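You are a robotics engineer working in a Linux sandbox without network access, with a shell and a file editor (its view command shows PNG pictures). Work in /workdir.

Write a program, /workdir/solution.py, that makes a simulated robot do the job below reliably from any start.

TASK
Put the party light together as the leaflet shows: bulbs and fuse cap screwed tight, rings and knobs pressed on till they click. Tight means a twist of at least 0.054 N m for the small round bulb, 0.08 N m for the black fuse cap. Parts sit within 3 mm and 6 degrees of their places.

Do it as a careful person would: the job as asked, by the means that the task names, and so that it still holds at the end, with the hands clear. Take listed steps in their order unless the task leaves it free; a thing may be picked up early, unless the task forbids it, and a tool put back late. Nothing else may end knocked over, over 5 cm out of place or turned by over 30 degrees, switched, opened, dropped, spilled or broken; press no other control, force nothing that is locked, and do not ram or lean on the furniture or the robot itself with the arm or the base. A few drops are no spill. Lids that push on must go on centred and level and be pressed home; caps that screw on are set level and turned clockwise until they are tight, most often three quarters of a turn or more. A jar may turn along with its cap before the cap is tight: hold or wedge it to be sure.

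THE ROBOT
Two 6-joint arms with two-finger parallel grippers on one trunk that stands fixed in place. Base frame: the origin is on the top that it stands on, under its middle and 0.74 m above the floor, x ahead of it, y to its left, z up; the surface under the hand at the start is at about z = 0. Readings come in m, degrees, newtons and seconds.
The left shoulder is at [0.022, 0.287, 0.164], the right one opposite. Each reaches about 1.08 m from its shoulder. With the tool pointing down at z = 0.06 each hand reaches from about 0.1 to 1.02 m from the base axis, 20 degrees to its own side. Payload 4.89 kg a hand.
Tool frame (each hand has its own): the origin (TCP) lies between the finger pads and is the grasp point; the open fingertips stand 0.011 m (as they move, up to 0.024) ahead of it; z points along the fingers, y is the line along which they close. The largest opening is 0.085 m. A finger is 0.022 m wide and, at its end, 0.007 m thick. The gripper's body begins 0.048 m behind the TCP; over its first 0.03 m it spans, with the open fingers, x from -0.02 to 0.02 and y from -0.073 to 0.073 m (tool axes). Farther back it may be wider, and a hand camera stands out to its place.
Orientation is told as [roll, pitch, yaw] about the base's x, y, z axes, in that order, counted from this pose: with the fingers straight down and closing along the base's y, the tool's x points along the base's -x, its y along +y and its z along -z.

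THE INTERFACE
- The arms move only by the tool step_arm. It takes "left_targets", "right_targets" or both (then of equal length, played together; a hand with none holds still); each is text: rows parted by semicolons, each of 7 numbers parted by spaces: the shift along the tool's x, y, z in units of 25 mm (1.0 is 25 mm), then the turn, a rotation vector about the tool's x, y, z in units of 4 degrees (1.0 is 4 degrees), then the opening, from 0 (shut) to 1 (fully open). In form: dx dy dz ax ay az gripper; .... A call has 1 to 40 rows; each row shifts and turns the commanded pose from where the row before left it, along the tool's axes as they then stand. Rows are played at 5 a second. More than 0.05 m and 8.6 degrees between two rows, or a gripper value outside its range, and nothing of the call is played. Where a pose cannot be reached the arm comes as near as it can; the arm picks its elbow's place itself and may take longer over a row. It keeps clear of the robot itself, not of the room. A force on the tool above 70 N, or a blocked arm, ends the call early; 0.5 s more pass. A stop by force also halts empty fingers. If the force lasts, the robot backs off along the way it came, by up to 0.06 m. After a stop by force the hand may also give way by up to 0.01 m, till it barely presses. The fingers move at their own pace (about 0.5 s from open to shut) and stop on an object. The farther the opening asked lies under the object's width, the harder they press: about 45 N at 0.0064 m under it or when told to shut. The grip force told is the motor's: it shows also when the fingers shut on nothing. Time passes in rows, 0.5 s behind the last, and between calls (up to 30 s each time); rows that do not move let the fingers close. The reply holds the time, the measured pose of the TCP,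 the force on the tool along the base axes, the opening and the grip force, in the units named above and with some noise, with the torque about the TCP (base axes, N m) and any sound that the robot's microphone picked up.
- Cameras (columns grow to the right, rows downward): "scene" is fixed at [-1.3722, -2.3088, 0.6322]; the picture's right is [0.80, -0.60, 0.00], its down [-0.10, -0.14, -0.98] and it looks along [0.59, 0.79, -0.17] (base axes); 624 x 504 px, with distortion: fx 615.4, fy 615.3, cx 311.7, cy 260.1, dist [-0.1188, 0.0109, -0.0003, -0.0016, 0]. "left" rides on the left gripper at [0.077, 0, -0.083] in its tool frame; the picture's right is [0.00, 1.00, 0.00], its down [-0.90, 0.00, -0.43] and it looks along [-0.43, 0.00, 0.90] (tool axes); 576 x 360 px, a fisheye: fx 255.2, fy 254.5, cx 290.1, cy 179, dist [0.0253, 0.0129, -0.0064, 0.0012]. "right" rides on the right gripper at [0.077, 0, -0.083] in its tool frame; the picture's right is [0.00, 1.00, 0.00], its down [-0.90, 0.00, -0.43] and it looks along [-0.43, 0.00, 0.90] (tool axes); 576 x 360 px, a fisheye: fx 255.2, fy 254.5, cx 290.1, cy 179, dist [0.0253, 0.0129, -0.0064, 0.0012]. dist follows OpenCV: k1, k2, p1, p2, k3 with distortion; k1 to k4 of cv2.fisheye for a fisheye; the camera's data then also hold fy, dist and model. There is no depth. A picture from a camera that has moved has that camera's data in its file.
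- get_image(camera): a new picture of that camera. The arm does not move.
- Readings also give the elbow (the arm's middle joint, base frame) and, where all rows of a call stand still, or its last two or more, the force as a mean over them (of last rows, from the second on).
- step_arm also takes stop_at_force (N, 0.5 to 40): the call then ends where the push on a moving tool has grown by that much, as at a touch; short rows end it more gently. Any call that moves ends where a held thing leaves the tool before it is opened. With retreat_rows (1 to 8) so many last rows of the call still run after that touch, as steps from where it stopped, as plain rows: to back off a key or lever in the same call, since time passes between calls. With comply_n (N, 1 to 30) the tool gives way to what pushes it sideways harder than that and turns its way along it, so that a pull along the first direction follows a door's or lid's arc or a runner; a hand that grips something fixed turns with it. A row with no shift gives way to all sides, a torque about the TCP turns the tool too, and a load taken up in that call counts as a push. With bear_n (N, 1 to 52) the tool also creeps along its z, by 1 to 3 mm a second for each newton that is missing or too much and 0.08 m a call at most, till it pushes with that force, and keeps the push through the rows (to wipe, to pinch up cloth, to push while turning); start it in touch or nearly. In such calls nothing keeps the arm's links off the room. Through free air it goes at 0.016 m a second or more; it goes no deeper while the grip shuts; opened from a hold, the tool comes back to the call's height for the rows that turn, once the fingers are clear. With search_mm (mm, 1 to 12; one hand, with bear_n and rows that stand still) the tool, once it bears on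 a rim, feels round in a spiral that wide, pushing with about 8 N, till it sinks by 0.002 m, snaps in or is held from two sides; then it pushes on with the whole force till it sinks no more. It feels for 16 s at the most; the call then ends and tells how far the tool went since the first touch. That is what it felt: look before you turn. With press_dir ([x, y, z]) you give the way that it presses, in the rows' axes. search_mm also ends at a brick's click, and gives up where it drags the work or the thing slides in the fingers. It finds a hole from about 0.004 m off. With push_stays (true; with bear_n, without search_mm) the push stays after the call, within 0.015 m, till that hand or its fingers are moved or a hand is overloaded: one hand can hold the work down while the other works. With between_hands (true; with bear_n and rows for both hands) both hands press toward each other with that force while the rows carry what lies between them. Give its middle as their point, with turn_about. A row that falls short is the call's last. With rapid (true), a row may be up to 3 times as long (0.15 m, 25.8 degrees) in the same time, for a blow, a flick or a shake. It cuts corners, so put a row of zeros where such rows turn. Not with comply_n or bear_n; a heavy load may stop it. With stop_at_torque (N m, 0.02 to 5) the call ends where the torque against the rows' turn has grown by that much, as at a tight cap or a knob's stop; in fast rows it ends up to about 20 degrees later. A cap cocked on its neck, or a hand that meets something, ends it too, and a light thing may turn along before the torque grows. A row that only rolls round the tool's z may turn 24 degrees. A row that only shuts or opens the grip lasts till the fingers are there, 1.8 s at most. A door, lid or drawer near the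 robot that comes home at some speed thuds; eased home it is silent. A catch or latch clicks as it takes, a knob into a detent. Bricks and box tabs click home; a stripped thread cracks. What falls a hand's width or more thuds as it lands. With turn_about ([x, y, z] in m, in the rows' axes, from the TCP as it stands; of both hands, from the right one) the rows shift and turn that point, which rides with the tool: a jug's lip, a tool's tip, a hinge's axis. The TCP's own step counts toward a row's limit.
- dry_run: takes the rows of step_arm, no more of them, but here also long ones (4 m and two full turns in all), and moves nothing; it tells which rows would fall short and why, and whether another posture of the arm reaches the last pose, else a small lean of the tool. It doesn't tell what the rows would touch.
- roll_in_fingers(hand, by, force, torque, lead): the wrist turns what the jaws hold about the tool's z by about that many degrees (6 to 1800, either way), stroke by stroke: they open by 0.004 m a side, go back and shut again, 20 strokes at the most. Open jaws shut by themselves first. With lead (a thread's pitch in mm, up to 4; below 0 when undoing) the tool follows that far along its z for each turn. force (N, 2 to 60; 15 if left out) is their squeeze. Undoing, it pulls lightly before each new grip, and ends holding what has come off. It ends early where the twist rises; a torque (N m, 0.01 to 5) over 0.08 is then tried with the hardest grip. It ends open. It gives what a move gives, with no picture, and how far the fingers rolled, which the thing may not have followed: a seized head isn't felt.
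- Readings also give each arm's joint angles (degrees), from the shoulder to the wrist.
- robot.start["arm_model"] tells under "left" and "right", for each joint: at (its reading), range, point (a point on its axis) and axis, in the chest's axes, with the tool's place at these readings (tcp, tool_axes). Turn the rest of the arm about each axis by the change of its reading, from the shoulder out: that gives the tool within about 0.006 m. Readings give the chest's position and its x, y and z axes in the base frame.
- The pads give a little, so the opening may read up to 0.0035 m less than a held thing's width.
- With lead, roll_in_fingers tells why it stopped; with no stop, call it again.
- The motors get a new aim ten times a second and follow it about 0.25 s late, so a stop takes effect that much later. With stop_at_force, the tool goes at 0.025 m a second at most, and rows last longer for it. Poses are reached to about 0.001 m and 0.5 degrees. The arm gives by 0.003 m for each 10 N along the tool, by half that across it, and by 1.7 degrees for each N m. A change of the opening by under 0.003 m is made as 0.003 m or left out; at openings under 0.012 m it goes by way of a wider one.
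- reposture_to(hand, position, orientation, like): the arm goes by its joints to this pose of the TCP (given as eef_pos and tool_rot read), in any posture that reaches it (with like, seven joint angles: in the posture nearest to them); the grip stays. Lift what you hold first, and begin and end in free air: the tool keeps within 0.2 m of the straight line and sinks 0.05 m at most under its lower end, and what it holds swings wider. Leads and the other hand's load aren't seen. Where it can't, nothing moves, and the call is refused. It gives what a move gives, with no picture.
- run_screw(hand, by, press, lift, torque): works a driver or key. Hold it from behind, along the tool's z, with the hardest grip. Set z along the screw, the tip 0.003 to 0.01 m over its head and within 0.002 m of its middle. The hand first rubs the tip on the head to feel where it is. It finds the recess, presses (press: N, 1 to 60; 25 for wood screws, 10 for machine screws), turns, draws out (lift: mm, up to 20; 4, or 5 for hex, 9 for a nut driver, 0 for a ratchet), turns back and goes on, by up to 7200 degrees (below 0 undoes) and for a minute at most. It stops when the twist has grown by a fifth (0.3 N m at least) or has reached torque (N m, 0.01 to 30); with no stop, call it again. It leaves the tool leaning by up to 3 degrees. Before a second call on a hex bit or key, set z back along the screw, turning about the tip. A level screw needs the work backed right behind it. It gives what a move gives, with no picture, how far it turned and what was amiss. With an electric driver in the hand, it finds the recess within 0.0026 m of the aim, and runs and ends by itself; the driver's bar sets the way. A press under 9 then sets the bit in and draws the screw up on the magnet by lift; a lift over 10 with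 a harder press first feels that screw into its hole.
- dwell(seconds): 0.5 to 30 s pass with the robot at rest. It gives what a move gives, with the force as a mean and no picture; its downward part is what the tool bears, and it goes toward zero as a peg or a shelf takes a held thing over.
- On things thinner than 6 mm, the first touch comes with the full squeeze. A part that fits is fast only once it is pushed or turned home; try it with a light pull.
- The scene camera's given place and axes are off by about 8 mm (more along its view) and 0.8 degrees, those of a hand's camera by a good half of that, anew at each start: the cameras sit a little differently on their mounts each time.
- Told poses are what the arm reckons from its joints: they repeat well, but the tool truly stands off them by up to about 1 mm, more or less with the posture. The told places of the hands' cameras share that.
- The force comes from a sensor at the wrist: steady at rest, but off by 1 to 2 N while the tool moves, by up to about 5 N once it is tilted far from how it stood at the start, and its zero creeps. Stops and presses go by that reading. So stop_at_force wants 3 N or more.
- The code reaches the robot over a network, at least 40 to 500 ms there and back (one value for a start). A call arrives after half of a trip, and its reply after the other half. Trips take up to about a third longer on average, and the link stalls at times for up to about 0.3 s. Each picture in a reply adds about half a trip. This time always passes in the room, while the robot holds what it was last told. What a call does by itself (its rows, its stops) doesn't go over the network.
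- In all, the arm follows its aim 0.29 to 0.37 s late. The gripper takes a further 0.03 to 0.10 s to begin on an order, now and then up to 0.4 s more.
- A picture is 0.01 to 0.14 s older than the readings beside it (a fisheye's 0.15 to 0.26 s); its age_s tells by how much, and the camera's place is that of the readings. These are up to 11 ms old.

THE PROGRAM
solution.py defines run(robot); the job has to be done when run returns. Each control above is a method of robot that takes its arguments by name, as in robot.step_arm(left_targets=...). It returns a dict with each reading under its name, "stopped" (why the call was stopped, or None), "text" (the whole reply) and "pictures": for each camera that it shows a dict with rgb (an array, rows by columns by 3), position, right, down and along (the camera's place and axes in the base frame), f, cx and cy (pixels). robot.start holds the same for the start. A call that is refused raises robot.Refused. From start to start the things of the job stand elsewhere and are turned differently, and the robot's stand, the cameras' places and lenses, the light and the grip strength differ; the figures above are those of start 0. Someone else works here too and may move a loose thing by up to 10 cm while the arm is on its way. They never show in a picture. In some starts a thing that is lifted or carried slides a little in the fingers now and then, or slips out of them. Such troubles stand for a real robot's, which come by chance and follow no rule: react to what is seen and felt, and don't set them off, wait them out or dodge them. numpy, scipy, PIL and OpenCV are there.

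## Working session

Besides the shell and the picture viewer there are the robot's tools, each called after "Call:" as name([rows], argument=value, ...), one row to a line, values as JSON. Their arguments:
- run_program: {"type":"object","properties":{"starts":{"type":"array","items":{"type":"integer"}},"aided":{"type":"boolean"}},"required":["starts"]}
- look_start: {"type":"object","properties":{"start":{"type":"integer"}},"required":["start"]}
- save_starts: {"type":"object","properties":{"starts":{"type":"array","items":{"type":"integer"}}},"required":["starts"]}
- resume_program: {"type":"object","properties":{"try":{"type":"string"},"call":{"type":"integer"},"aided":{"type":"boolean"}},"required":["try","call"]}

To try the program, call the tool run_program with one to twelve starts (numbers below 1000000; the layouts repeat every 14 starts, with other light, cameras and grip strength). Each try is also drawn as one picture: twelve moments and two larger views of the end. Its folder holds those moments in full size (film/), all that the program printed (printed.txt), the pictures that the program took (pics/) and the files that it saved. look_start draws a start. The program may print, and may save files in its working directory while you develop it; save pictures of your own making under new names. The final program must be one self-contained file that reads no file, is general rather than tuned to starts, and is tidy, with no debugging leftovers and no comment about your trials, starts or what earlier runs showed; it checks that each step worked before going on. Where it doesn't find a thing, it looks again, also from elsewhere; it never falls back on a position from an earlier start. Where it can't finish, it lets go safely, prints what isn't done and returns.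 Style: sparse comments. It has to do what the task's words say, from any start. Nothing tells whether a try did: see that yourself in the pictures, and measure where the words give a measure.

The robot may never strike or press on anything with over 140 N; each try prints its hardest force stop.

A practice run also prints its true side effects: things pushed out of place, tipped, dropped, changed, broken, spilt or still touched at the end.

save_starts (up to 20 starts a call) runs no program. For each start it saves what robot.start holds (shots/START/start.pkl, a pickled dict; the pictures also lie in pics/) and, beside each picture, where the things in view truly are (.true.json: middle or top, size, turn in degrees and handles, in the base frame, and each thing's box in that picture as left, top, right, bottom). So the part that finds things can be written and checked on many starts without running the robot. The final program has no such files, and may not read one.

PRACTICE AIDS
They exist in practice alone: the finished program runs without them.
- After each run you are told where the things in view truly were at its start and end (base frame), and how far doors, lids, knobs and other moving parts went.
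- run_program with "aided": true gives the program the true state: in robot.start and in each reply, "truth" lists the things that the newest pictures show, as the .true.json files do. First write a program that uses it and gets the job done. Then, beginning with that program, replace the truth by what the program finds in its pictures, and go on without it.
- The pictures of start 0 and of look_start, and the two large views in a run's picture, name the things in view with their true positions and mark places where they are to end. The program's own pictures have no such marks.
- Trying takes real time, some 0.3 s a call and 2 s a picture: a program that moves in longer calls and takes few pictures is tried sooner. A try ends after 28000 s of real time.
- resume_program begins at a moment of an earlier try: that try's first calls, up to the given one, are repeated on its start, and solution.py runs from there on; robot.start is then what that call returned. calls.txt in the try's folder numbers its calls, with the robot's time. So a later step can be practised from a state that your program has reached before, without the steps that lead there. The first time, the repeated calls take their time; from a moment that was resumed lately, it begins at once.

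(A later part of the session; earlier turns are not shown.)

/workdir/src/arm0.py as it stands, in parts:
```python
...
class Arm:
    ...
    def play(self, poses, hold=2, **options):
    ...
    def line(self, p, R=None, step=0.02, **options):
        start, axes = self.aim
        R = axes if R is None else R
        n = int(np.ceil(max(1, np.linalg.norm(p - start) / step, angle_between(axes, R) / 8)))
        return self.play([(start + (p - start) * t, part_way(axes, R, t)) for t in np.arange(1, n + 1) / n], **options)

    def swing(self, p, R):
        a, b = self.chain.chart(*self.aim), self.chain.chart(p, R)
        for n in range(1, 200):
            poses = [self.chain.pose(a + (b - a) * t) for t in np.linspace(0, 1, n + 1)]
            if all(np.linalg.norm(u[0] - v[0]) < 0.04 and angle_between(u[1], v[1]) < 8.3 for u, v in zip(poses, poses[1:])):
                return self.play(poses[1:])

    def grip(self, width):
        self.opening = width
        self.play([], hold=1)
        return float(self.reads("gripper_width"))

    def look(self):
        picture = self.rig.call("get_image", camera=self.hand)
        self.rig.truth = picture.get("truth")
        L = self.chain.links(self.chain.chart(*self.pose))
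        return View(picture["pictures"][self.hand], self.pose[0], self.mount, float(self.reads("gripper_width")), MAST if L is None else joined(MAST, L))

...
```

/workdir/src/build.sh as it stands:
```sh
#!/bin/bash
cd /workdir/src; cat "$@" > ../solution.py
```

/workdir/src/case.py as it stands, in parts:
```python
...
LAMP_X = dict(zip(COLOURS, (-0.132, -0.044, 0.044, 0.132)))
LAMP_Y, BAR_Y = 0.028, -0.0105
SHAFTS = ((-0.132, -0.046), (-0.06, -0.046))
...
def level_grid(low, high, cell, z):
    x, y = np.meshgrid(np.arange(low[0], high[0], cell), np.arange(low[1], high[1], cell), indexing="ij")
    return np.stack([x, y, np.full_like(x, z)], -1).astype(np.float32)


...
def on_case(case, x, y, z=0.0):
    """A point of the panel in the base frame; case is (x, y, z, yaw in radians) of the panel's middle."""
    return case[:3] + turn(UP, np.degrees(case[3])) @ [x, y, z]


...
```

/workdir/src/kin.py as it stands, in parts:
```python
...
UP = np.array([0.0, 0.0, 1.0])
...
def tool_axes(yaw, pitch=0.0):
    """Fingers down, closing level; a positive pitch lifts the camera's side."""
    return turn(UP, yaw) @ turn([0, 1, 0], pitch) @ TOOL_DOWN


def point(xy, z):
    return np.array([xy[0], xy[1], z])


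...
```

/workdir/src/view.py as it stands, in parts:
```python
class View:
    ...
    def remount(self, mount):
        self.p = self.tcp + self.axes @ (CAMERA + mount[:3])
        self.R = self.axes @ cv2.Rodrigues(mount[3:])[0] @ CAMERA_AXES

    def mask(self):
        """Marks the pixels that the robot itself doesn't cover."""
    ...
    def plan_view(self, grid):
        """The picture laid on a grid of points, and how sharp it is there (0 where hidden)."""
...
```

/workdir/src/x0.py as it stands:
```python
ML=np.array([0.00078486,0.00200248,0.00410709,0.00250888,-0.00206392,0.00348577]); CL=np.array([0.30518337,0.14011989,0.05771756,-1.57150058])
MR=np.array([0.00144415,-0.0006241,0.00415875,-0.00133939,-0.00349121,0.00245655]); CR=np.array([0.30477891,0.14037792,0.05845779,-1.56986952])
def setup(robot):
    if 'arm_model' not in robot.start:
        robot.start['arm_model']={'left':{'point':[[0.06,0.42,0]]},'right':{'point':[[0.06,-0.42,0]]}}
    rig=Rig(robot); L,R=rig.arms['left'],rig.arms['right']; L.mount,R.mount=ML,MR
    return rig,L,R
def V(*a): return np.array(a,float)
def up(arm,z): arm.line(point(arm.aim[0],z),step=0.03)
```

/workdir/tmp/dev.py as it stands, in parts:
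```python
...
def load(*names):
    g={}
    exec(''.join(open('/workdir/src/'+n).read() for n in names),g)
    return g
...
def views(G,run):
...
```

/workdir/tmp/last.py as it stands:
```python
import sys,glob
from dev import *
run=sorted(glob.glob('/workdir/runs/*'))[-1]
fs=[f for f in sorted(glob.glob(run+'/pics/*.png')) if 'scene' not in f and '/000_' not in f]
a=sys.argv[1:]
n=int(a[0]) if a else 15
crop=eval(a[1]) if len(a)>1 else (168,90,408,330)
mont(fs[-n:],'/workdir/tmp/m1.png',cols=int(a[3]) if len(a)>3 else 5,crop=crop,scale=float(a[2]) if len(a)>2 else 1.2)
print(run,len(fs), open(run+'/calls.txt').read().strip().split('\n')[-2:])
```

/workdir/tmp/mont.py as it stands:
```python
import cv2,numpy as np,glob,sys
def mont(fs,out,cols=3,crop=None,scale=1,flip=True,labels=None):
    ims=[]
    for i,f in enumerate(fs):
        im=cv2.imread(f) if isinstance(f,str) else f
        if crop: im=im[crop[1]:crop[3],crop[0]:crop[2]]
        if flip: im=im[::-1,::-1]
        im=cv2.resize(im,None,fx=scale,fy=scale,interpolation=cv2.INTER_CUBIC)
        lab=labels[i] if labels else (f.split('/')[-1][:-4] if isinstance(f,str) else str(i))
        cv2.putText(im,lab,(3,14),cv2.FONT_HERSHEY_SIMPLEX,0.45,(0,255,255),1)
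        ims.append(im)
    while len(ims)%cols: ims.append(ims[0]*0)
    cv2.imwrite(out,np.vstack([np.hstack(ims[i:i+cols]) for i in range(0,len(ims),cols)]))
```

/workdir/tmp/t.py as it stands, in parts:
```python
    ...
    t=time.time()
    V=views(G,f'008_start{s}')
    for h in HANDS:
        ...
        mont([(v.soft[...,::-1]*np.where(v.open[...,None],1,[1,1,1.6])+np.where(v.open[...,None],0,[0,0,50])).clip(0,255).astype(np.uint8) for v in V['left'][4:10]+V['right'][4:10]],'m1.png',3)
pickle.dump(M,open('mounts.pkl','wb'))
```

Call:
resume_program(try="013_start9", call=94)

```text
start 9: the program ran to its end; ended at 348 s after 59 calls; force stops 0; side effects: none; picture: runs/014_start9/film.png
truly, at the start (base frame, m): party light case middle [0.305, 0.14, 0.039], turned -90.0 degrees; lamp reflector middle [0.294, 0.515, 0.007], turned -39.0 degrees; red lamp dome middle [0.422, 0.6, 0.026], turned 69.0 degrees; lamp reflector middle [0.428, 0.461, 0.007], turned 104.0 degrees; yellow lamp dome middle [0.333, 0.408, 0.026], turned -70.0 degrees; lamp reflector middle [0.112, 0.232, 0.007], turned -29.0 degrees; green lamp dome middle [0.131, 0.578, 0.026], turned -80.0 degrees; lamp reflector middle [0.17, 0.385, 0.007], turned 73.0 degrees; blue lamp dome middle [0.442, 0.277, 0.026], turned 95.0 degrees; cartridge fuse middle [0.216, -0.309, 0.021], turned -91.0 degrees; small round bulb middle [0.096, 0.153, 0.01], turned 177.0 degrees; chrome dome ring middle [0.585, -0.135, 0.007], turned 73.0 degrees; small round bulb middle [0.335, -0.27, 0.01], turned 148.0 degrees; chrome dome ring middle [0.452, -0.129, 0.007], turned -122.0 degrees; small round bulb middle [0.071, 0.093, 0.01], turned -23.0 degrees; chrome dome ring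 middle [0.328, -0.125, 0.007], turned -154.0 degrees
truly, at the end (base frame, m): party light case middle [0.305, 0.14, 0.039], turned -90.0 degrees; lamp reflector middle [0.333, 0.183, 0.071], turned -44.0 degrees; red lamp dome middle [0.422, 0.6, 0.026], turned 69.0 degrees; lamp reflector middle [0.332, 0.272, 0.071], turned 105.0 degrees; yellow lamp dome middle [0.333, 0.408, 0.026], turned -70.0 degrees; lamp reflector middle [0.112, 0.232, 0.007], turned -29.0 degrees; green lamp dome middle [0.131, 0.578, 0.026], turned -80.0 degrees; lamp reflector middle [0.17, 0.385, 0.007], turned 73.0 degrees; blue lamp dome middle [0.442, 0.277, 0.026], turned 95.0 degrees; small round bulb middle [0.096, 0.153, 0.01], turned 177.0 degrees; chrome dome ring middle [0.585, -0.135, 0.007], turned 73.0 degrees; small round bulb middle [0.332, 0.184, 0.085], turned 142.0 degrees; chrome dome ring middle [0.452, -0.129, 0.007], turned -122.0 degrees; small round bulb middle [0.071, 0.093, 0.01], turned -23.0 degrees; chrome dome ring middle [0.328, -0.125, 0.007], turned -154.0 degrees; small round bulb middle [0.403, -0.24, 0.01], turned 70.0 degrees
free (np.float64(0.01), np.float64(0.0))
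gripped (np.float64(0.01), np.float64(0.0)) 18.4
0 [ 0.2 -0.1 57.4] (np.float64(0.087), np.float64(0.009))
1 [ 0.2 -0.1 53.4] (np.float64(0.087), np.float64(0.005))
2 [ 0.2 -0.1 49.7] (np.float64(0.187), np.float64(0.012))
3 [ 0.2  0.  45.7] (np.float64(0.157), np.float64(0.009))
4 [ 0.2  0.  41.5] (np.float64(0.103), np.float64(0.012))
5 [ 0.2  0.  37.6] (np.float64(0.057), np.float64(0.005))
6 [ 0.2  0.  33.5] (np.float64(0.1), np.float64(0.016))
7 [ 0.2  0.  29.7] (np.float64(0.197), np.float64(0.017))
free (np.float64(0.0), np.float64(0.0))
50 roll r t300.4 {'by': 90, 'force': 20, 'torque': 0.08, 'lead': 2.5} [331.7 184.1 107.5] [0.4, -0.1, 28.0] F [-0.1, -0.4, -0.5] T [0.05, -0.01, 0.01] w 0.0345 0.1 fingers rolled: 0.0 | strokes: 2 | stopped: the twist at the wrist rose to the torque asked for
52 roll r t312.0 {'by': 90, 'force': 20, 'torque': 0.1, 'lead': 2.5} [331.6 184.  107.8] [0.4, -0.1, 24.2] F [0.3, 0.1, -0.2] T [-0.01, 0.04, 0.02] w 0.0345 0.1 fingers rolled: 1.0 | strokes: 2 | stopped: the twist at the wrist rose to the torque asked for
54 roll r t324.1 {'by': 90, 'force': 20, 'torque': 0.14, 'lead': 2.5} [331.5 183.9 108. ] [0.5, -0.1, 17.1] F [-0.1, 0.1, -0.5] T [0.0, -0.02, 0.0] w 0.0335 0.0 fingers rolled: 1.0 | strokes: 2 | stopped: the twist at the wrist rose to the torque asked for
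56 roll r t335.7 {'by': 90, 'force': 20, 'torque': 0.2, 'lead': 2.5} [331.8 183.8 108.3] [0.6, -0.1, 8.5] F [-0.1, -0.3, -0.5] T [0.04, -0.02, 0.0] w 0.0345 0.1 fingers rolled: 6.0 | strokes: 2 | stopped: the twist at the wrist rose to the torque asked for
58 roll r t348.2 {'by': 90, 'force': 20, 'torque': 0.3, 'lead': 2.5} [331.5 183.9 108.5] [0.7, -0.1, -8.6] F [0.0, 0.0, -0.2] T [0.02, -0.02, 0.01] w 0.0345 0.0 fingers rolled: 13.0 | strokes: 2 | stopped: the twist at the wrist rose to the torque asked for
```

```bash
cd /workdir/tmp && cat > mos.py <<'EOF'
from dev import *
G=load('kin.py','view.py','case.py'); globals().update(G)
M=pickle.load(open('mounts.pkl','rb'))
def allviews(s):
    V=views(G,f'008_start{s}')
    for h in V:
        for v in V[h]: v.remount(M[s,h][0]); v.mask()
    return V['left']+V['right']
def mosaic(V,z=0.007,cell=0.001,lo=(-0.08,-0.72),hi=(0.74,0.8),pw=6):
    g=level_grid(lo,hi,cell,z); acc=0; W=1e-9
    for v in V:
        im,w=v.plan_view(g); w=w**pw; acc=acc+im*w[...,None]; W=W+w
    return acc/W[...,None]
if __name__=='__main__':
    s=int(sys.argv[1]); im=mosaic(allviews(s)).astype(np.uint8)[::-1,::-1,::-1].copy()
    for x in range(0,8): cv2.putText(im,'%.1f'%(x/10),(0,int(740-x*100)),0,0.4,(0,0,255))
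    for y in range(-7,8): cv2.putText(im,'|%.1f'%(y/10),(int(800-y*100),812),0,0.4,(0,0,255))
    cv2.imwrite('m1.png',im)
EOF
python3 mos.py 9
```

```text
(no output)
```

View /workdir/tmp/m1.png

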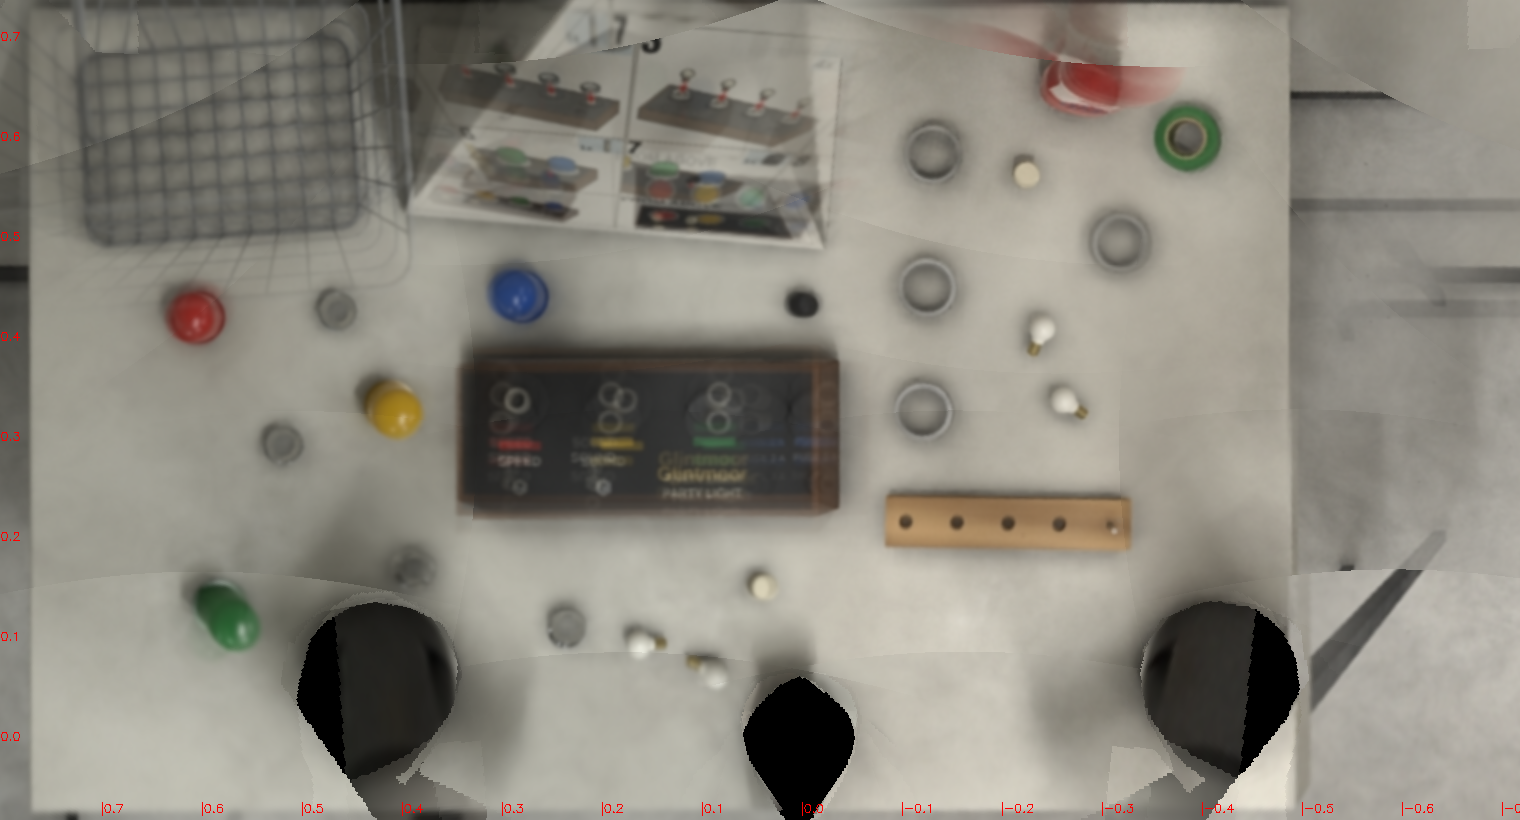

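```bash
cd /workdir && cat > src/x3.py <<'EOF'
def run(robot):
    rig,L,R=setup(robot); rig.verbose=True
    R.opening=0.034
    up(R,0.25); R.swing(V(0.35,-0.4,0.3),tool_axes(0))
    src=(0.333,0.408); A=tool_axes(0)
    L.opening=0.07
    L.swing(point(src,0.2),A); L.line(point(src,0.09)); L.look(); L.line(point(src,0.035)); L.grip(0.045); L.look(); up(L,0.2); L.look()
    S=on_case(CL,LAMP_X['yellow'],LAMP_Y); A=tool_axes(90)
    L.swing(point(S,0.2),A); L.line(S+UP*0.06); L.line(S+UP*0.03,step=0.003,stop_at_force=5); L.look(); L.grip(0.062); up(L,0.2); L.look()
    L.swing(V(0.4,0.5,0.3),tool_axes(0))
    src=(0.328,-0.125); A=tool_axes(0); R.opening=0.078
    R.swing(point(src,0.2),A); R.line(point(src,0.06)); R.look(); R.line(point(src,0.0225)); R.grip(0.054); R.look(); up(R,0.2); R.look()
    S=on_case(CR,LAMP_X['yellow'],LAMP_Y); A=tool_axes(90)
    R.swing(point(S,0.2),A); R.line(S+UP*0.085); R.look(); R.line(S+UP*0.015,step=0.004,stop_at_force=5); R.look()
    R.play([],hold=10,bear_n=15); R.look()
    R.play([],hold=10,bear_n=30); R.look()
EOF
src/build.sh kin.py view.py case.py arm0.py x0.py x3.py
```

```text
(no output)
```

Call:
resume_program(try="013_start9", call=94)

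```text
start 9: the program ran to its end; ended at 293 s after 35 calls; force stops 0; side effects: party case is still touched; party ring is still touched; picture: runs/015_start9/film.png
truly, at the start (base frame, m): party light case middle [0.305, 0.14, 0.039], turned -90.0 degrees; lamp reflector middle [0.294, 0.515, 0.007], turned -39.0 degrees; red lamp dome middle [0.422, 0.6, 0.026], turned 69.0 degrees; lamp reflector middle [0.428, 0.461, 0.007], turned 104.0 degrees; yellow lamp dome middle [0.333, 0.408, 0.026], turned -70.0 degrees; lamp reflector middle [0.112, 0.232, 0.007], turned -29.0 degrees; green lamp dome middle [0.131, 0.578, 0.026], turned -80.0 degrees; lamp reflector middle [0.17, 0.385, 0.007], turned 73.0 degrees; blue lamp dome middle [0.442, 0.277, 0.026], turned 95.0 degrees; cartridge fuse middle [0.216, -0.309, 0.021], turned -91.0 degrees; small round bulb middle [0.096, 0.153, 0.01], turned 177.0 degrees; chrome dome ring middle [0.585, -0.135, 0.007], turned 73.0 degrees; small round bulb middle [0.335, -0.27, 0.01], turned 148.0 degrees; chrome dome ring middle [0.452, -0.129, 0.007], turned -122.0 degrees; small round bulb middle [0.071, 0.093, 0.01], turned -23.0 degrees; chrome dome ring middle [0.328, -0.125, 0.007], turned -154.0 degrees
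truly, at the end (base frame, m): party light case middle [0.305, 0.14, 0.039], turned -90.0 degrees; lamp reflector middle [0.333, 0.183, 0.071], turned -44.0 degrees; red lamp dome middle [0.422, 0.6, 0.026], turned 69.0 degrees; lamp reflector middle [0.332, 0.272, 0.071], turned 105.0 degrees; yellow lamp dome middle [0.335, 0.409, 0.026], turned -74.0 degrees; lamp reflector middle [0.112, 0.232, 0.007], turned -29.0 degrees; green lamp dome middle [0.131, 0.578, 0.026], turned -80.0 degrees; lamp reflector middle [0.17, 0.385, 0.007], turned 73.0 degrees; blue lamp dome middle [0.442, 0.277, 0.026], turned 95.0 degrees; small round bulb middle [0.096, 0.153, 0.01], turned 177.0 degrees; chrome dome ring middle [0.585, -0.135, 0.007], turned 73.0 degrees; small round bulb middle [0.332, 0.184, 0.085], turned 149.0 degrees; chrome dome ring middle [0.452, -0.129, 0.007], turned -122.0 degrees; small round bulb middle [0.071, 0.093, 0.01], turned -23.0 degrees; chrome dome ring middle [0.333, 0.184, 0.066], turned -64.0 degrees; chrome dome ring middle [0.496, -0.321, 0.007], turned -112.0 degrees
0.1] T [-0.01, -0.04, 0.02] w 0.0705 0.1 
7 step l t249.9  [332.9 407.9  34.6] [0.0, -0.1, 0.2] F [-0.5, 0.2, -0.1] T [0.01, -0.06, 0.01] w 0.0464 4.4 stopped in row 1 (left hand): the held thing left the tool; the commanded pose is now the measured one
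9 step l t251.4  [332.7 407.8 132.5] [0.1, 0.0, 0.2] F [-0.3, -0.2, -0.7] T [0.06, -0.05, 0.0] w 0.0456 0.1 stopped in row 4 (left hand): the held thing left the tool; the commanded pose is now the measured one
11 step l t254.8  [332.8 183.8 199.8] [-0.1, 0.1, 90.1] F [-0.1, 0.7, -0.5] T [-0.07, -0.01, 0.02] w 0.0456 0.1 
12 step l t257.0  [333.3 184.4 118.4] [-0.1, 0.1, 90.1] F [-0.2, 0.1, -0.2] T [0.0, -0.04, 0.02] w 0.0456 0.0 
13 step l t260.3 {'stop_at_force': 5} [333.  184.   88.6] [-0.1, 0.1, 90.1] F [-0.3, 0.0, -0.1] T [0.0, -0.05, 0.03] w 0.0456 0.0 
15 step l t261.6  [333.  184.   88.6] [-0.1, 0.1, 90.1] F [-0.4, 0.0, 0.0] T [0.0, -0.07, 0.03] w 0.0624 0.0 
16 step l t263.5  [332.8 184.1 200.4] [-0.1, 0.1, 90.1] F [-0.3, -0.2, -0.8] T [0.05, -0.04, -0.01] w 0.0624 0.1 
18 step l t267.0  [401.2 499.6 301. ] [0.2, -0.1, -0.2] F [-0.3, -0.3, -0.3] T [0.07, -0.05, 0.01] w 0.0624 0.0 
19 step r t269.9  [ 327.9 -124.6  200.9] [0.2, 0.1, -0.1] F [-0.2, -0.2, -0.4] T [0.04, -0.04, 0.02] w 0.078 0.0 
20 step r t272.6  [ 328.1 -124.4   60.6] [0.2, 0.1, -0.1] F [-0.5, 0.1, 0.0] T [-0.01, -0.07, 0.01] w 0.078 0.0 
22 step r t274.3  [ 327.5 -124.2   23.2] [0.2, 0.1, -0.1] F [0.2, -0.2, -0.2] T [0.03, 0.03, 0.02] w 0.078 0.0 
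23 step r t275.4  [ 327.5 -124.2   23.3] [0.2, 0.1, -0.1] F [0.0, 0.3, 0.1] T [-0.02, 0.0, 0.01] w 0.0592 21.9 
25 step r t277.9  [ 328.  -124.2  200. ] [0.2, 0.1, -0.1] F [0.0, -0.1, -0.7] T [0.02, 0.0, -0.01] w 0.0592 22.2 
27 step r t281.3  [333.5 184.7 199.8] [0.0, -0.1, 90.0] F [-0.2, -0.2, -0.7] T [0.04, -0.05, 0.01] w 0.0592 22.2 
28 step r t283.0  [332.7 184.8 143.5] [0.0, -0.1, 90.0] F [0.2, 0.1, -0.1] T [-0.01, 0.04, 0.02] w 0.0592 21.4 
30 step r t287.3 {'stop_at_force': 5} [332.3 184.3  82.6] [0.1, 0.0, 90.0] F [-2.5, -1.7, -0.1] T [-0.02, 0.05, 0.02] w 0.0592 21.2 stopped in row 18 (right hand): the force on the tool changed by as much as was asked; the commanded pose now lies on the row's line, as far along as the tool got
32 step r t290.1 {'bear_n': 15} [332.2 185.2  78. ] [0.1, -0.2, 90.0] F [-4.9, -1.4, 12.5] T [-0.03, 0.14, 0.02] w 0.0592 23.0 
34 step r t292.9 {'bear_n': 30} [332.7 185.2  77.4] [0.0, -0.2, 90.0] F [-5.4, -4.5, 29.7] T [-0.19, 0.16, -0.03] w 0.0592 23.0
```

```bash
cd /workdir/tmp; python3 last.py 12 "(148,110,428,360)" 1.35 4; head -c 2600 $(ls -d ../runs/* | tail -1)/printed.txt | cut -c1-250
```

```text
/workdir/runs/015_start9 12 ['128 292.9 s step_arm', '129 293.0 s get_image']
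1 step r t235.4  [331.8 184.3 250.2] [0.2, 0.0, 61.4] F [0.0, 0.0, -0.5] T [0.01, -0.01, 0.0] w 0.0345 0.1 
2 step r t241.3  [ 349.4 -399.4  299.8] [0.2, 0.1, -0.1] F [-0.8, -0.1, -0.2] T [0.03, -0.11, 0.0] w 0.0345 0.2 
3 step l t243.8  [333.1 407.6 200.4] [0.0, -0.1, 0.1] F [0.0, 0.0, -0.1] T [0.01, 0.0, 0.03] w 0.0705 0.0 
4 step l t246.2  [332.9 407.9  89.5] [0.0, -0.1, 0.1] F [0.0, 0.5, 0.0] T [-0.05, 0.0, 0.04] w 0.0705 0.0 
6 step l t248.0  [332.9 407.9  34.5] [0.0, -0.1, 0.1] F [-0.3, 0.2, 0.1] T [-0.01, -0.04, 0.02] w 0.0705 0.1 
7 step l t249.9  [332.9 407.9  34.6] [0.0, -0.1, 0.2] F [-0.5, 0.2, -0.1] T [0.01, -0.06, 0.01] w 0.0464 4.4 stopped in row 1 (left hand): the held thing left the tool; the commanded pose is now the measured one
9 step l t251.4  [332.7 407.8 132.5] [0.1, 0.0, 0.2] F [-0.3, -0.2, -0.7] T [0.06, -0.05, 0.0] w 0.0456 0.1 stopped in row 4 (left hand): the held thing left the tool; the commanded pose is now the measured one
11 step l t254.8  [332.8 183.8 199.8] [-0.1, 0.1, 90.1] F [-0.1, 0.7, -0.5] T [-0.07, -0.01, 0.02] w 0.0456 0.1 
12 step l t257.0  [333.3 184.4 118.4] [-0.1, 0.1, 90.1] F [-0.2, 0.1, -0.2] T [0.0, -0.04, 0.02] w 0.0456 0.0 
13 step l t260.3 {'stop_at_force': 5} [333.  184.   88.6] [-0.1, 0.1, 90.1] F [-0.3, 0.0, -0.1] T [0.0, -0.05, 0.03] w 0.0456 0.0 
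15 step l t261.6  [333.  184.   88.6] [-0.1, 0.1, 90.1] F [-0.4, 0.0, 0.0] T [0.0, -0.07, 0.03] w 0.0624 0.0 
16 step l t263.5  [332.8 184.1 200.4] [-0.1, 0.1, 90.1] F [-0.3, -0.2, -0.8] T [0.05, -0.04, -0.01] w 0.0624 0.1 
18 step l t267.0  [401.2 499.6 301. ] [0.2, -0.1, -0.2] F [-0.3, -0.3, -0.3] T [0.07, -0.05, 0.01] w 0.0624 0.0 
19 step r t269.9  [ 327.9 -124.6  200.9] [0.2, 0.1, -0.1] F [-0.2, -0.2, -0.4] T [0.04, -0.04, 0.02] w 0.078 0.0 
20 step r t272.6  [ 328.1 -124.4   60.6] [0.2, 0.1, -0.1] F [-0.5, 0.1, 0.0] T [-0.01, -0.07, 0.01] w 0.078 0.0 
22 step r t274.3  [ 327.5 -124.2   23.2] [0.2, 0.1, -0.1] F [0.2, -0.2, -0.2] T [0.03, 0.03, 0.02] w 0.078 0.0 
23 step r t275.4  [ 327.5 -124.2   23.3] [0.2, 0.1, -0.1] F [0.0, 0.3, 0.1] T [-0.02, 0.0, 0.01] w 0.0592 21.9 
25 step r t277.9  [ 328.  -124.2  200. ] [0.2, 0.1, -0.1] F [0.0, -0.1, -0.7] T [0.02, 0.0, -0.01] w 0.0592 22.2 
27 step r t281.3  [333.5 184.7 199.8] [0.0, -0.1, 90.0] F [-0.2, -0.2, -0.7] T [0.04, -0.05, 0.01] w 0.0592 22.2 
28 step r t283.0  [332.7 184.8 143.5] [0.0, -0.1, 90.0] F [0.2, 0.1, -0.1] T [-0.01, 0.04, 0.02] w 0.0592 21.4 
30 step r t287.3 {'stop_at_force': 5} [332.3 184.3  82.6] [0.1, 0.0, 90.0] F [-2.5, -1.7, -0.1] T [-0.02, 0.05, 0.02] w 0.0592 21.2 stopped in row 18
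```

View /workdir/tmp/m1.png

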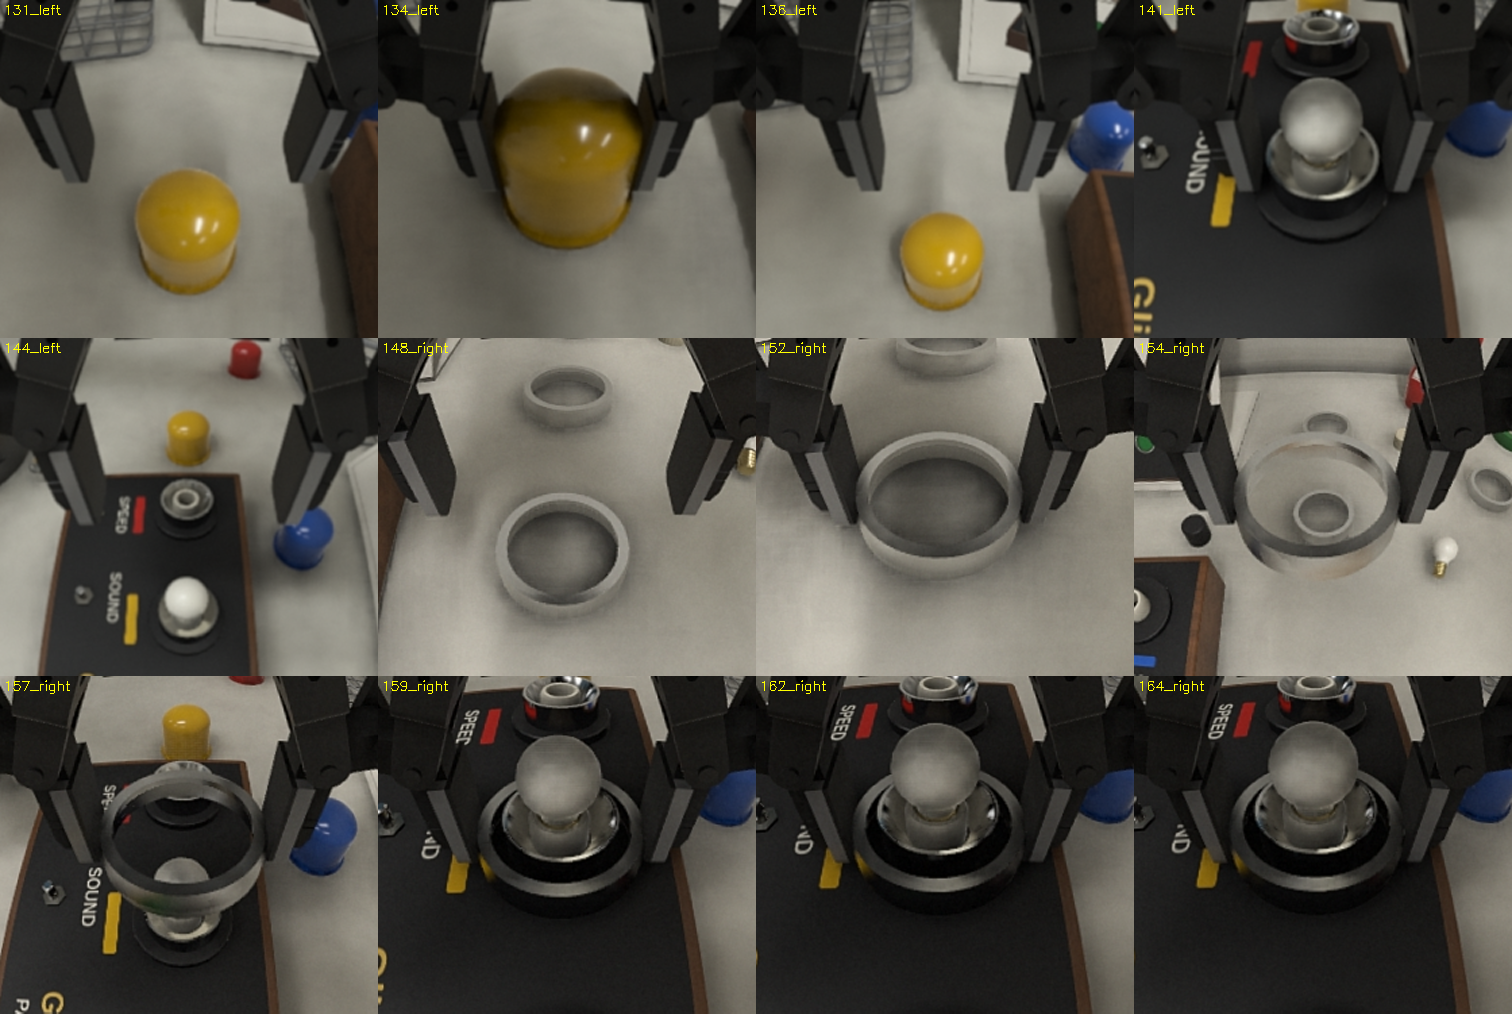

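```bash
cd /workdir && grep -n "" runs/015_start9/calls.txt | sed -n 99,101p; cat > src/x3.py <<'EOF'
def run(robot):
    rig,L,R=setup(robot); rig.verbose=True
    L.opening=0.07; R.opening=0.034
    L.grip(0.041); up(L,0.2)
    S=on_case(CL,LAMP_X['yellow'],LAMP_Y); A=tool_axes(90)
    L.swing(point(S,0.2),A); L.line(S+UP*0.06); L.line(S+UP*0.03,step=0.003,stop_at_force=5); L.look(); L.grip(0.062); up(L,0.2); L.look()
    rig.verbose=False
    L.swing(V(0.4,0.5,0.3),tool_axes(0))
    src=(0.328,-0.125); A=tool_axes(0); R.opening=0.078
    R.swing(point(src,0.2),A); R.line(point(src,0.06)); R.line(point(src,0.0225)); R.grip(0.054); up(R,0.2)
    rig.verbose=True
    S=on_case(CR,LAMP_X['yellow'],LAMP_Y); A=tool_axes(90)
    R.swing(point(S,0.2),A); R.line(S+UP*0.085); R.look(); R.line(S+UP*0.015,step=0.004,stop_at_force=5); R.look()
    R.grip(0.068); R.line(S+UP*0.045); R.grip(0.050); R.look()
    R.line(S+UP*0.025,step=0.003,stop_at_force=5); R.look()
    for f in (10,20,30,40,50): R.play([],hold=6,bear_n=f); R.look()
EOF
src/build.sh kin.py view.py case.py arm0.py x0.py x3.py
```

```text
99:99 246.2 s get_image
100:100 248.0 s step_arm
101:101 249.9 s step_arm
```

Call:
resume_program(try="015_start9", call=100)

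```text
start 9: the program ran to its end; ended at 303 s after 36 calls; force stops 0; side effects: party ring is still touched; picture: runs/016_start9/film.png
truly, at the start (base frame, m): party light case middle [0.305, 0.14, 0.039], turned -90.0 degrees; lamp reflector middle [0.294, 0.515, 0.007], turned -39.0 degrees; red lamp dome middle [0.422, 0.6, 0.026], turned 69.0 degrees; lamp reflector middle [0.428, 0.461, 0.007], turned 104.0 degrees; yellow lamp dome middle [0.333, 0.408, 0.026], turned -70.0 degrees; lamp reflector middle [0.112, 0.232, 0.007], turned -29.0 degrees; green lamp dome middle [0.131, 0.578, 0.026], turned -80.0 degrees; lamp reflector middle [0.17, 0.385, 0.007], turned 73.0 degrees; blue lamp dome middle [0.442, 0.277, 0.026], turned 95.0 degrees; cartridge fuse middle [0.216, -0.309, 0.021], turned -91.0 degrees; small round bulb middle [0.096, 0.153, 0.01], turned 177.0 degrees; chrome dome ring middle [0.585, -0.135, 0.007], turned 73.0 degrees; small round bulb middle [0.335, -0.27, 0.01], turned 148.0 degrees; chrome dome ring middle [0.452, -0.129, 0.007], turned -122.0 degrees; small round bulb middle [0.071, 0.093, 0.01], turned -23.0 degrees; chrome dome ring middle [0.328, -0.125, 0.007], turned -154.0 degrees
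truly, at the end (base frame, m): party light case middle [0.305, 0.14, 0.039], turned -90.0 degrees; red lamp dome middle [0.422, 0.6, 0.026], turned 69.0 degrees; lamp reflector middle [0.332, 0.272, 0.071], turned 105.0 degrees; yellow lamp dome middle [0.333, 0.184, 0.09], turned 19.0 degrees; lamp reflector middle [0.112, 0.232, 0.007], turned -29.0 degrees; green lamp dome middle [0.131, 0.578, 0.026], turned -80.0 degrees; lamp reflector middle [0.17, 0.385, 0.007], turned 73.0 degrees; blue lamp dome middle [0.442, 0.277, 0.026], turned 95.0 degrees; small round bulb middle [0.096, 0.153, 0.01], turned 177.0 degrees; chrome dome ring middle [0.585, -0.135, 0.007], turned 73.0 degrees; chrome dome ring middle [0.452, -0.129, 0.007], turned -122.0 degrees; small round bulb middle [0.071, 0.093, 0.01], turned -23.0 degrees; chrome dome ring middle [0.332, 0.184, 0.065], turned -64.0 degrees; chrome dome ring middle [0.496, -0.321, 0.007], turned -112.0 degrees; cream control knob middle [0.153, 0.038, 0.009], turned 114.0 degrees; cream control knob middle [0.565, -0.227, 0.009], turned -79.0 degrees
4 step l t257.6  [333.3 184.2 117.9] [-0.1, 0.2, 89.7] F [-0.5, -0.2, -0.2] T [0.04, -0.08, 0.04] w 0.0464 23.6 
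5 step l t260.0 {'stop_at_force': 5} [333.2 184.2  98.8] [0.0, 0.2, 89.7] F [-0.2, 0.0, 0.6] T [0.02, -0.04, 0.03] w 0.0464 24.1 stopped in row 9 (left hand): the force on the tool changed by as much as was asked; the commanded pose now lies on the row's line, as far along as the tool got
7 step l t261.3  [333.2 184.2  98.7] [0.0, 0.2, 89.7] F [-0.6, 0.0, 0.0] T [0.02, -0.07, 0.04] w 0.0624 0.0 
8 step l t263.2  [333.2 184.1 200.4] [0.0, 0.2, 89.7] F [-0.2, 0.0, -0.7] T [0.02, -0.03, 0.0] w 0.0624 0.0 
16 step r t281.0  [331.9 184.7 200.1] [0.1, 0.0, 90.1] F [0.3, -0.2, -0.5] T [0.04, 0.03, 0.01] w 0.0592 22.3 
17 step r t282.7  [332.5 184.6 142.8] [0.1, 0.0, 90.1] F [0.1, 0.2, -0.3] T [-0.03, 0.02, 0.02] w 0.0592 22.2 
19 step r t287.0 {'stop_at_force': 5} [332.4 184.4  82.6] [0.1, 0.0, 90.1] F [-0.2, 0.3, 1.2] T [0.01, 0.04, 0.01] w 0.0592 21.9 stopped in row 18 (right hand): the force on the tool changed by as much as was asked; the commanded pose now lies on the row's line, as far along as the tool got
21 step r t288.2  [332.3 184.3  82.5] [0.1, 0.0, 90.1] F [-0.1, 0.0, 0.0] T [0.01, -0.01, 0.02] w 0.0684 0.1 
22 step r t289.8  [333.  184.4 102.9] [0.1, 0.0, 90.1] F [0.1, -0.1, -0.4] T [0.02, 0.01, -0.01] w 0.0684 0.0 
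23 step r t290.9  [333.1 184.4 102.9] [0.1, 0.0, 90.1] F [0.2, -0.3, -0.1] T [0.05, 0.02, -0.02] w 0.0504 0.0 
25 step r t292.8 {'stop_at_force': 5} [333.1 184.8  93.4] [0.1, 0.0, 90.1] F [0.0, -0.3, 0.5] T [0.06, 0.01, 0.02] w 0.0504 0.1 stopped in row 6 (right hand): the force on the tool changed by as much as was asked; the commanded pose now lies on the row's line, as far along as the tool got
27 step r t294.8 {'bear_n': 10} [333.3 184.9  93.1] [0.2, -0.1, 90.1] F [-1.2, -2.4, 10.7] T [0.01, 0.09, 0.02] w 0.0508 2.3 
29 step r t296.9 {'bear_n': 20} [333.3 184.9  92.7] [0.1, 0.1, 90.1] F [-0.2, -4.0, 19.7] T [-0.07, 0.23, 0.03] w 0.0484 4.5 heard: snap
31 step r t298.9 {'bear_n': 30} [333.5 184.9  92.4] [0.3, 0.1, 90.1] F [-1.8, -7.2, 30.7] T [-0.12, 0.34, 0.02] w 0.0488 7.9 
33 step r t300.9 {'bear_n': 40} [334.5 184.6  92. ] [0.6, 0.1, 90.1] F [-2.9, -9.9, 42.0] T [-0.19, 0.59, 0.01] w 0.0501 12.3 
35 step r t302.6 {'bear_n': 50} [334.  184.9  92.2] [0.5, 0.1, 90.2] F [-0.3, -0.4, 1.5] T [0.06, -0.02, 0.0] w 0.0504 0.2 stopped in row 5 (right hand): the held thing left the tool; the commanded pose is now the measured one
```

```bash
cd /workdir/tmp; python3 last.py 12 "(148,110,428,360)" 1.35 4; head -7 $(ls -d ../runs/* | tail -1)/printed.txt | cut -c1-250
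```

```text
/workdir/runs/016_start9 11 ['135 302.6 s step_arm', '136 302.7 s get_image']
1 step l t249.8  [332.9 408.   34.7] [0.0, -0.1, 0.1] F [-0.6, -0.1, 0.2] T [0.04, -0.09, 0.0] w 0.0464 24.3 
2 step l t252.1  [333.2 407.9 200.4] [0.0, -0.1, 0.1] F [-0.5, 0.1, -1.1] T [-0.02, -0.06, -0.03] w 0.0464 23.3 
3 step l t255.5  [333.7 183.9 200.4] [-0.1, 0.2, 89.7] F [-0.1, 0.4, -0.8] T [-0.05, 0.0, 0.04] w 0.0464 24.0 
4 step l t257.6  [333.3 184.2 117.9] [-0.1, 0.2, 89.7] F [-0.5, -0.2, -0.2] T [0.04, -0.08, 0.04] w 0.0464 23.6 
5 step l t260.0 {'stop_at_force': 5} [333.2 184.2  98.8] [0.0, 0.2, 89.7] F [-0.2, 0.0, 0.6] T [0.02, -0.04, 0.03] w 0.0464 24.1 stopped in row 9 (left hand): the force on the tool changed by as much as was asked; the commanded pose now lies on the r
7 step l t261.3  [333.2 184.2  98.7] [0.0, 0.2, 89.7] F [-0.6, 0.0, 0.0] T [0.02, -0.07, 0.04] w 0.0624 0.0 
8 step l t263.2  [333.2 184.1 200.4] [0.0, 0.2, 89.7] F [-0.2, 0.0, -0.7] T [0.02, -0.03, 0.0] w 0.0624 0.0 
```

View /workdir/tmp/m1.png

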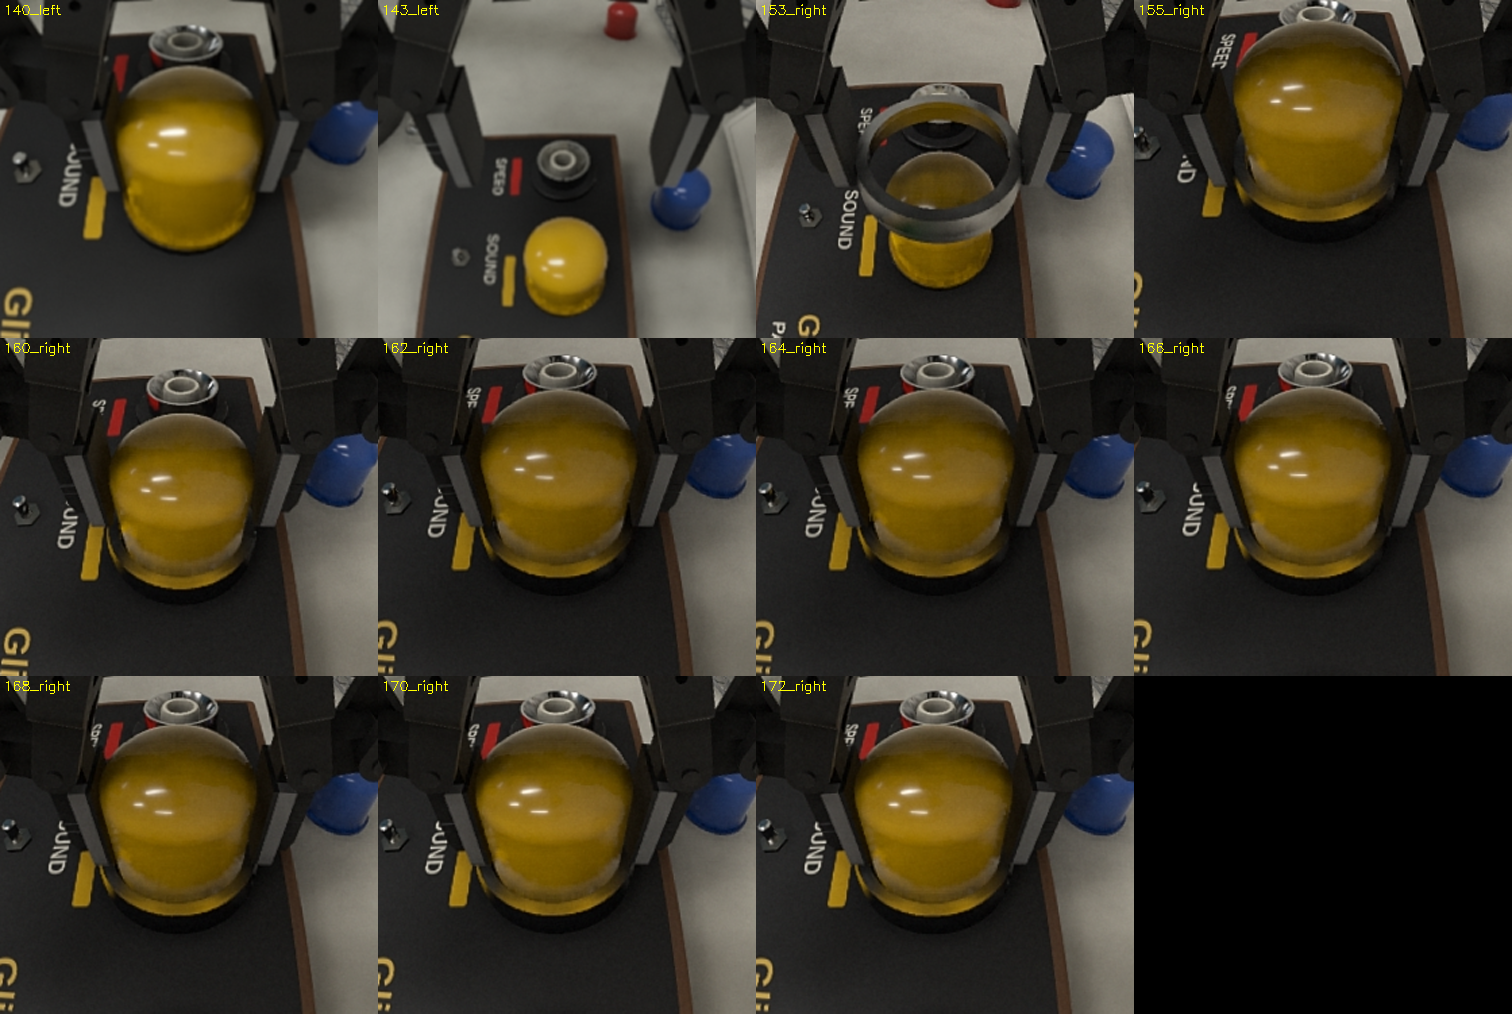

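```bash
cd /workdir && cat > src/x3.py <<'EOF'
def run(robot):
    rig,L,R=setup(robot)
    R.opening=0.05; L.opening=0.062
    up(R,0.2); R.opening=0.04
    src=(0.565,-0.227); A=tool_axes(90)
    R.swing(point(src,0.2),A); R.line(point(src,0.06)); R.look(); R.line(point(src,0.029)); R.grip(0.016); R.grip(0.04); R.line(point(src,0.029),tool_axes(0)); 
    rig.verbose=True
    R.grip(0.016); R.look(); up(R,0.2); R.look()
    S=on_case(CR,*SHAFTS[1]); A=tool_axes(60)
    R.swing(point(S,0.2),A); R.line(S+UP*0.05); R.look(); R.line(S+UP*0.028,step=0.003,stop_at_force=5); R.look()
    R.play([],hold=6,bear_n=10); R.look()
    R.grip(0.035); R.line(S+UP*0.062); R.look(); R.grip(0.0);
    R.line(S+UP*0.04,step=0.003,stop_at_force=5); R.look()
    for f in (10,20,30,40): R.play([],hold=6,bear_n=f)
    R.look(); up(R,0.2)
    R.opening=0.045
    src=(0.436,-0.002); A=tool_axes(90); rig.verbose=False
    R.swing(point(src,0.2),A); R.line(point(src,0.06)); R.look(); R.line(point(src,0.032)); rig.verbose=True; R.grip(0.02); R.look(); R.grip(0.04); up(R,0.2)
EOF
src/build.sh kin.py view.py case.py arm0.py x0.py x3.py
```

```text
(no output)
```

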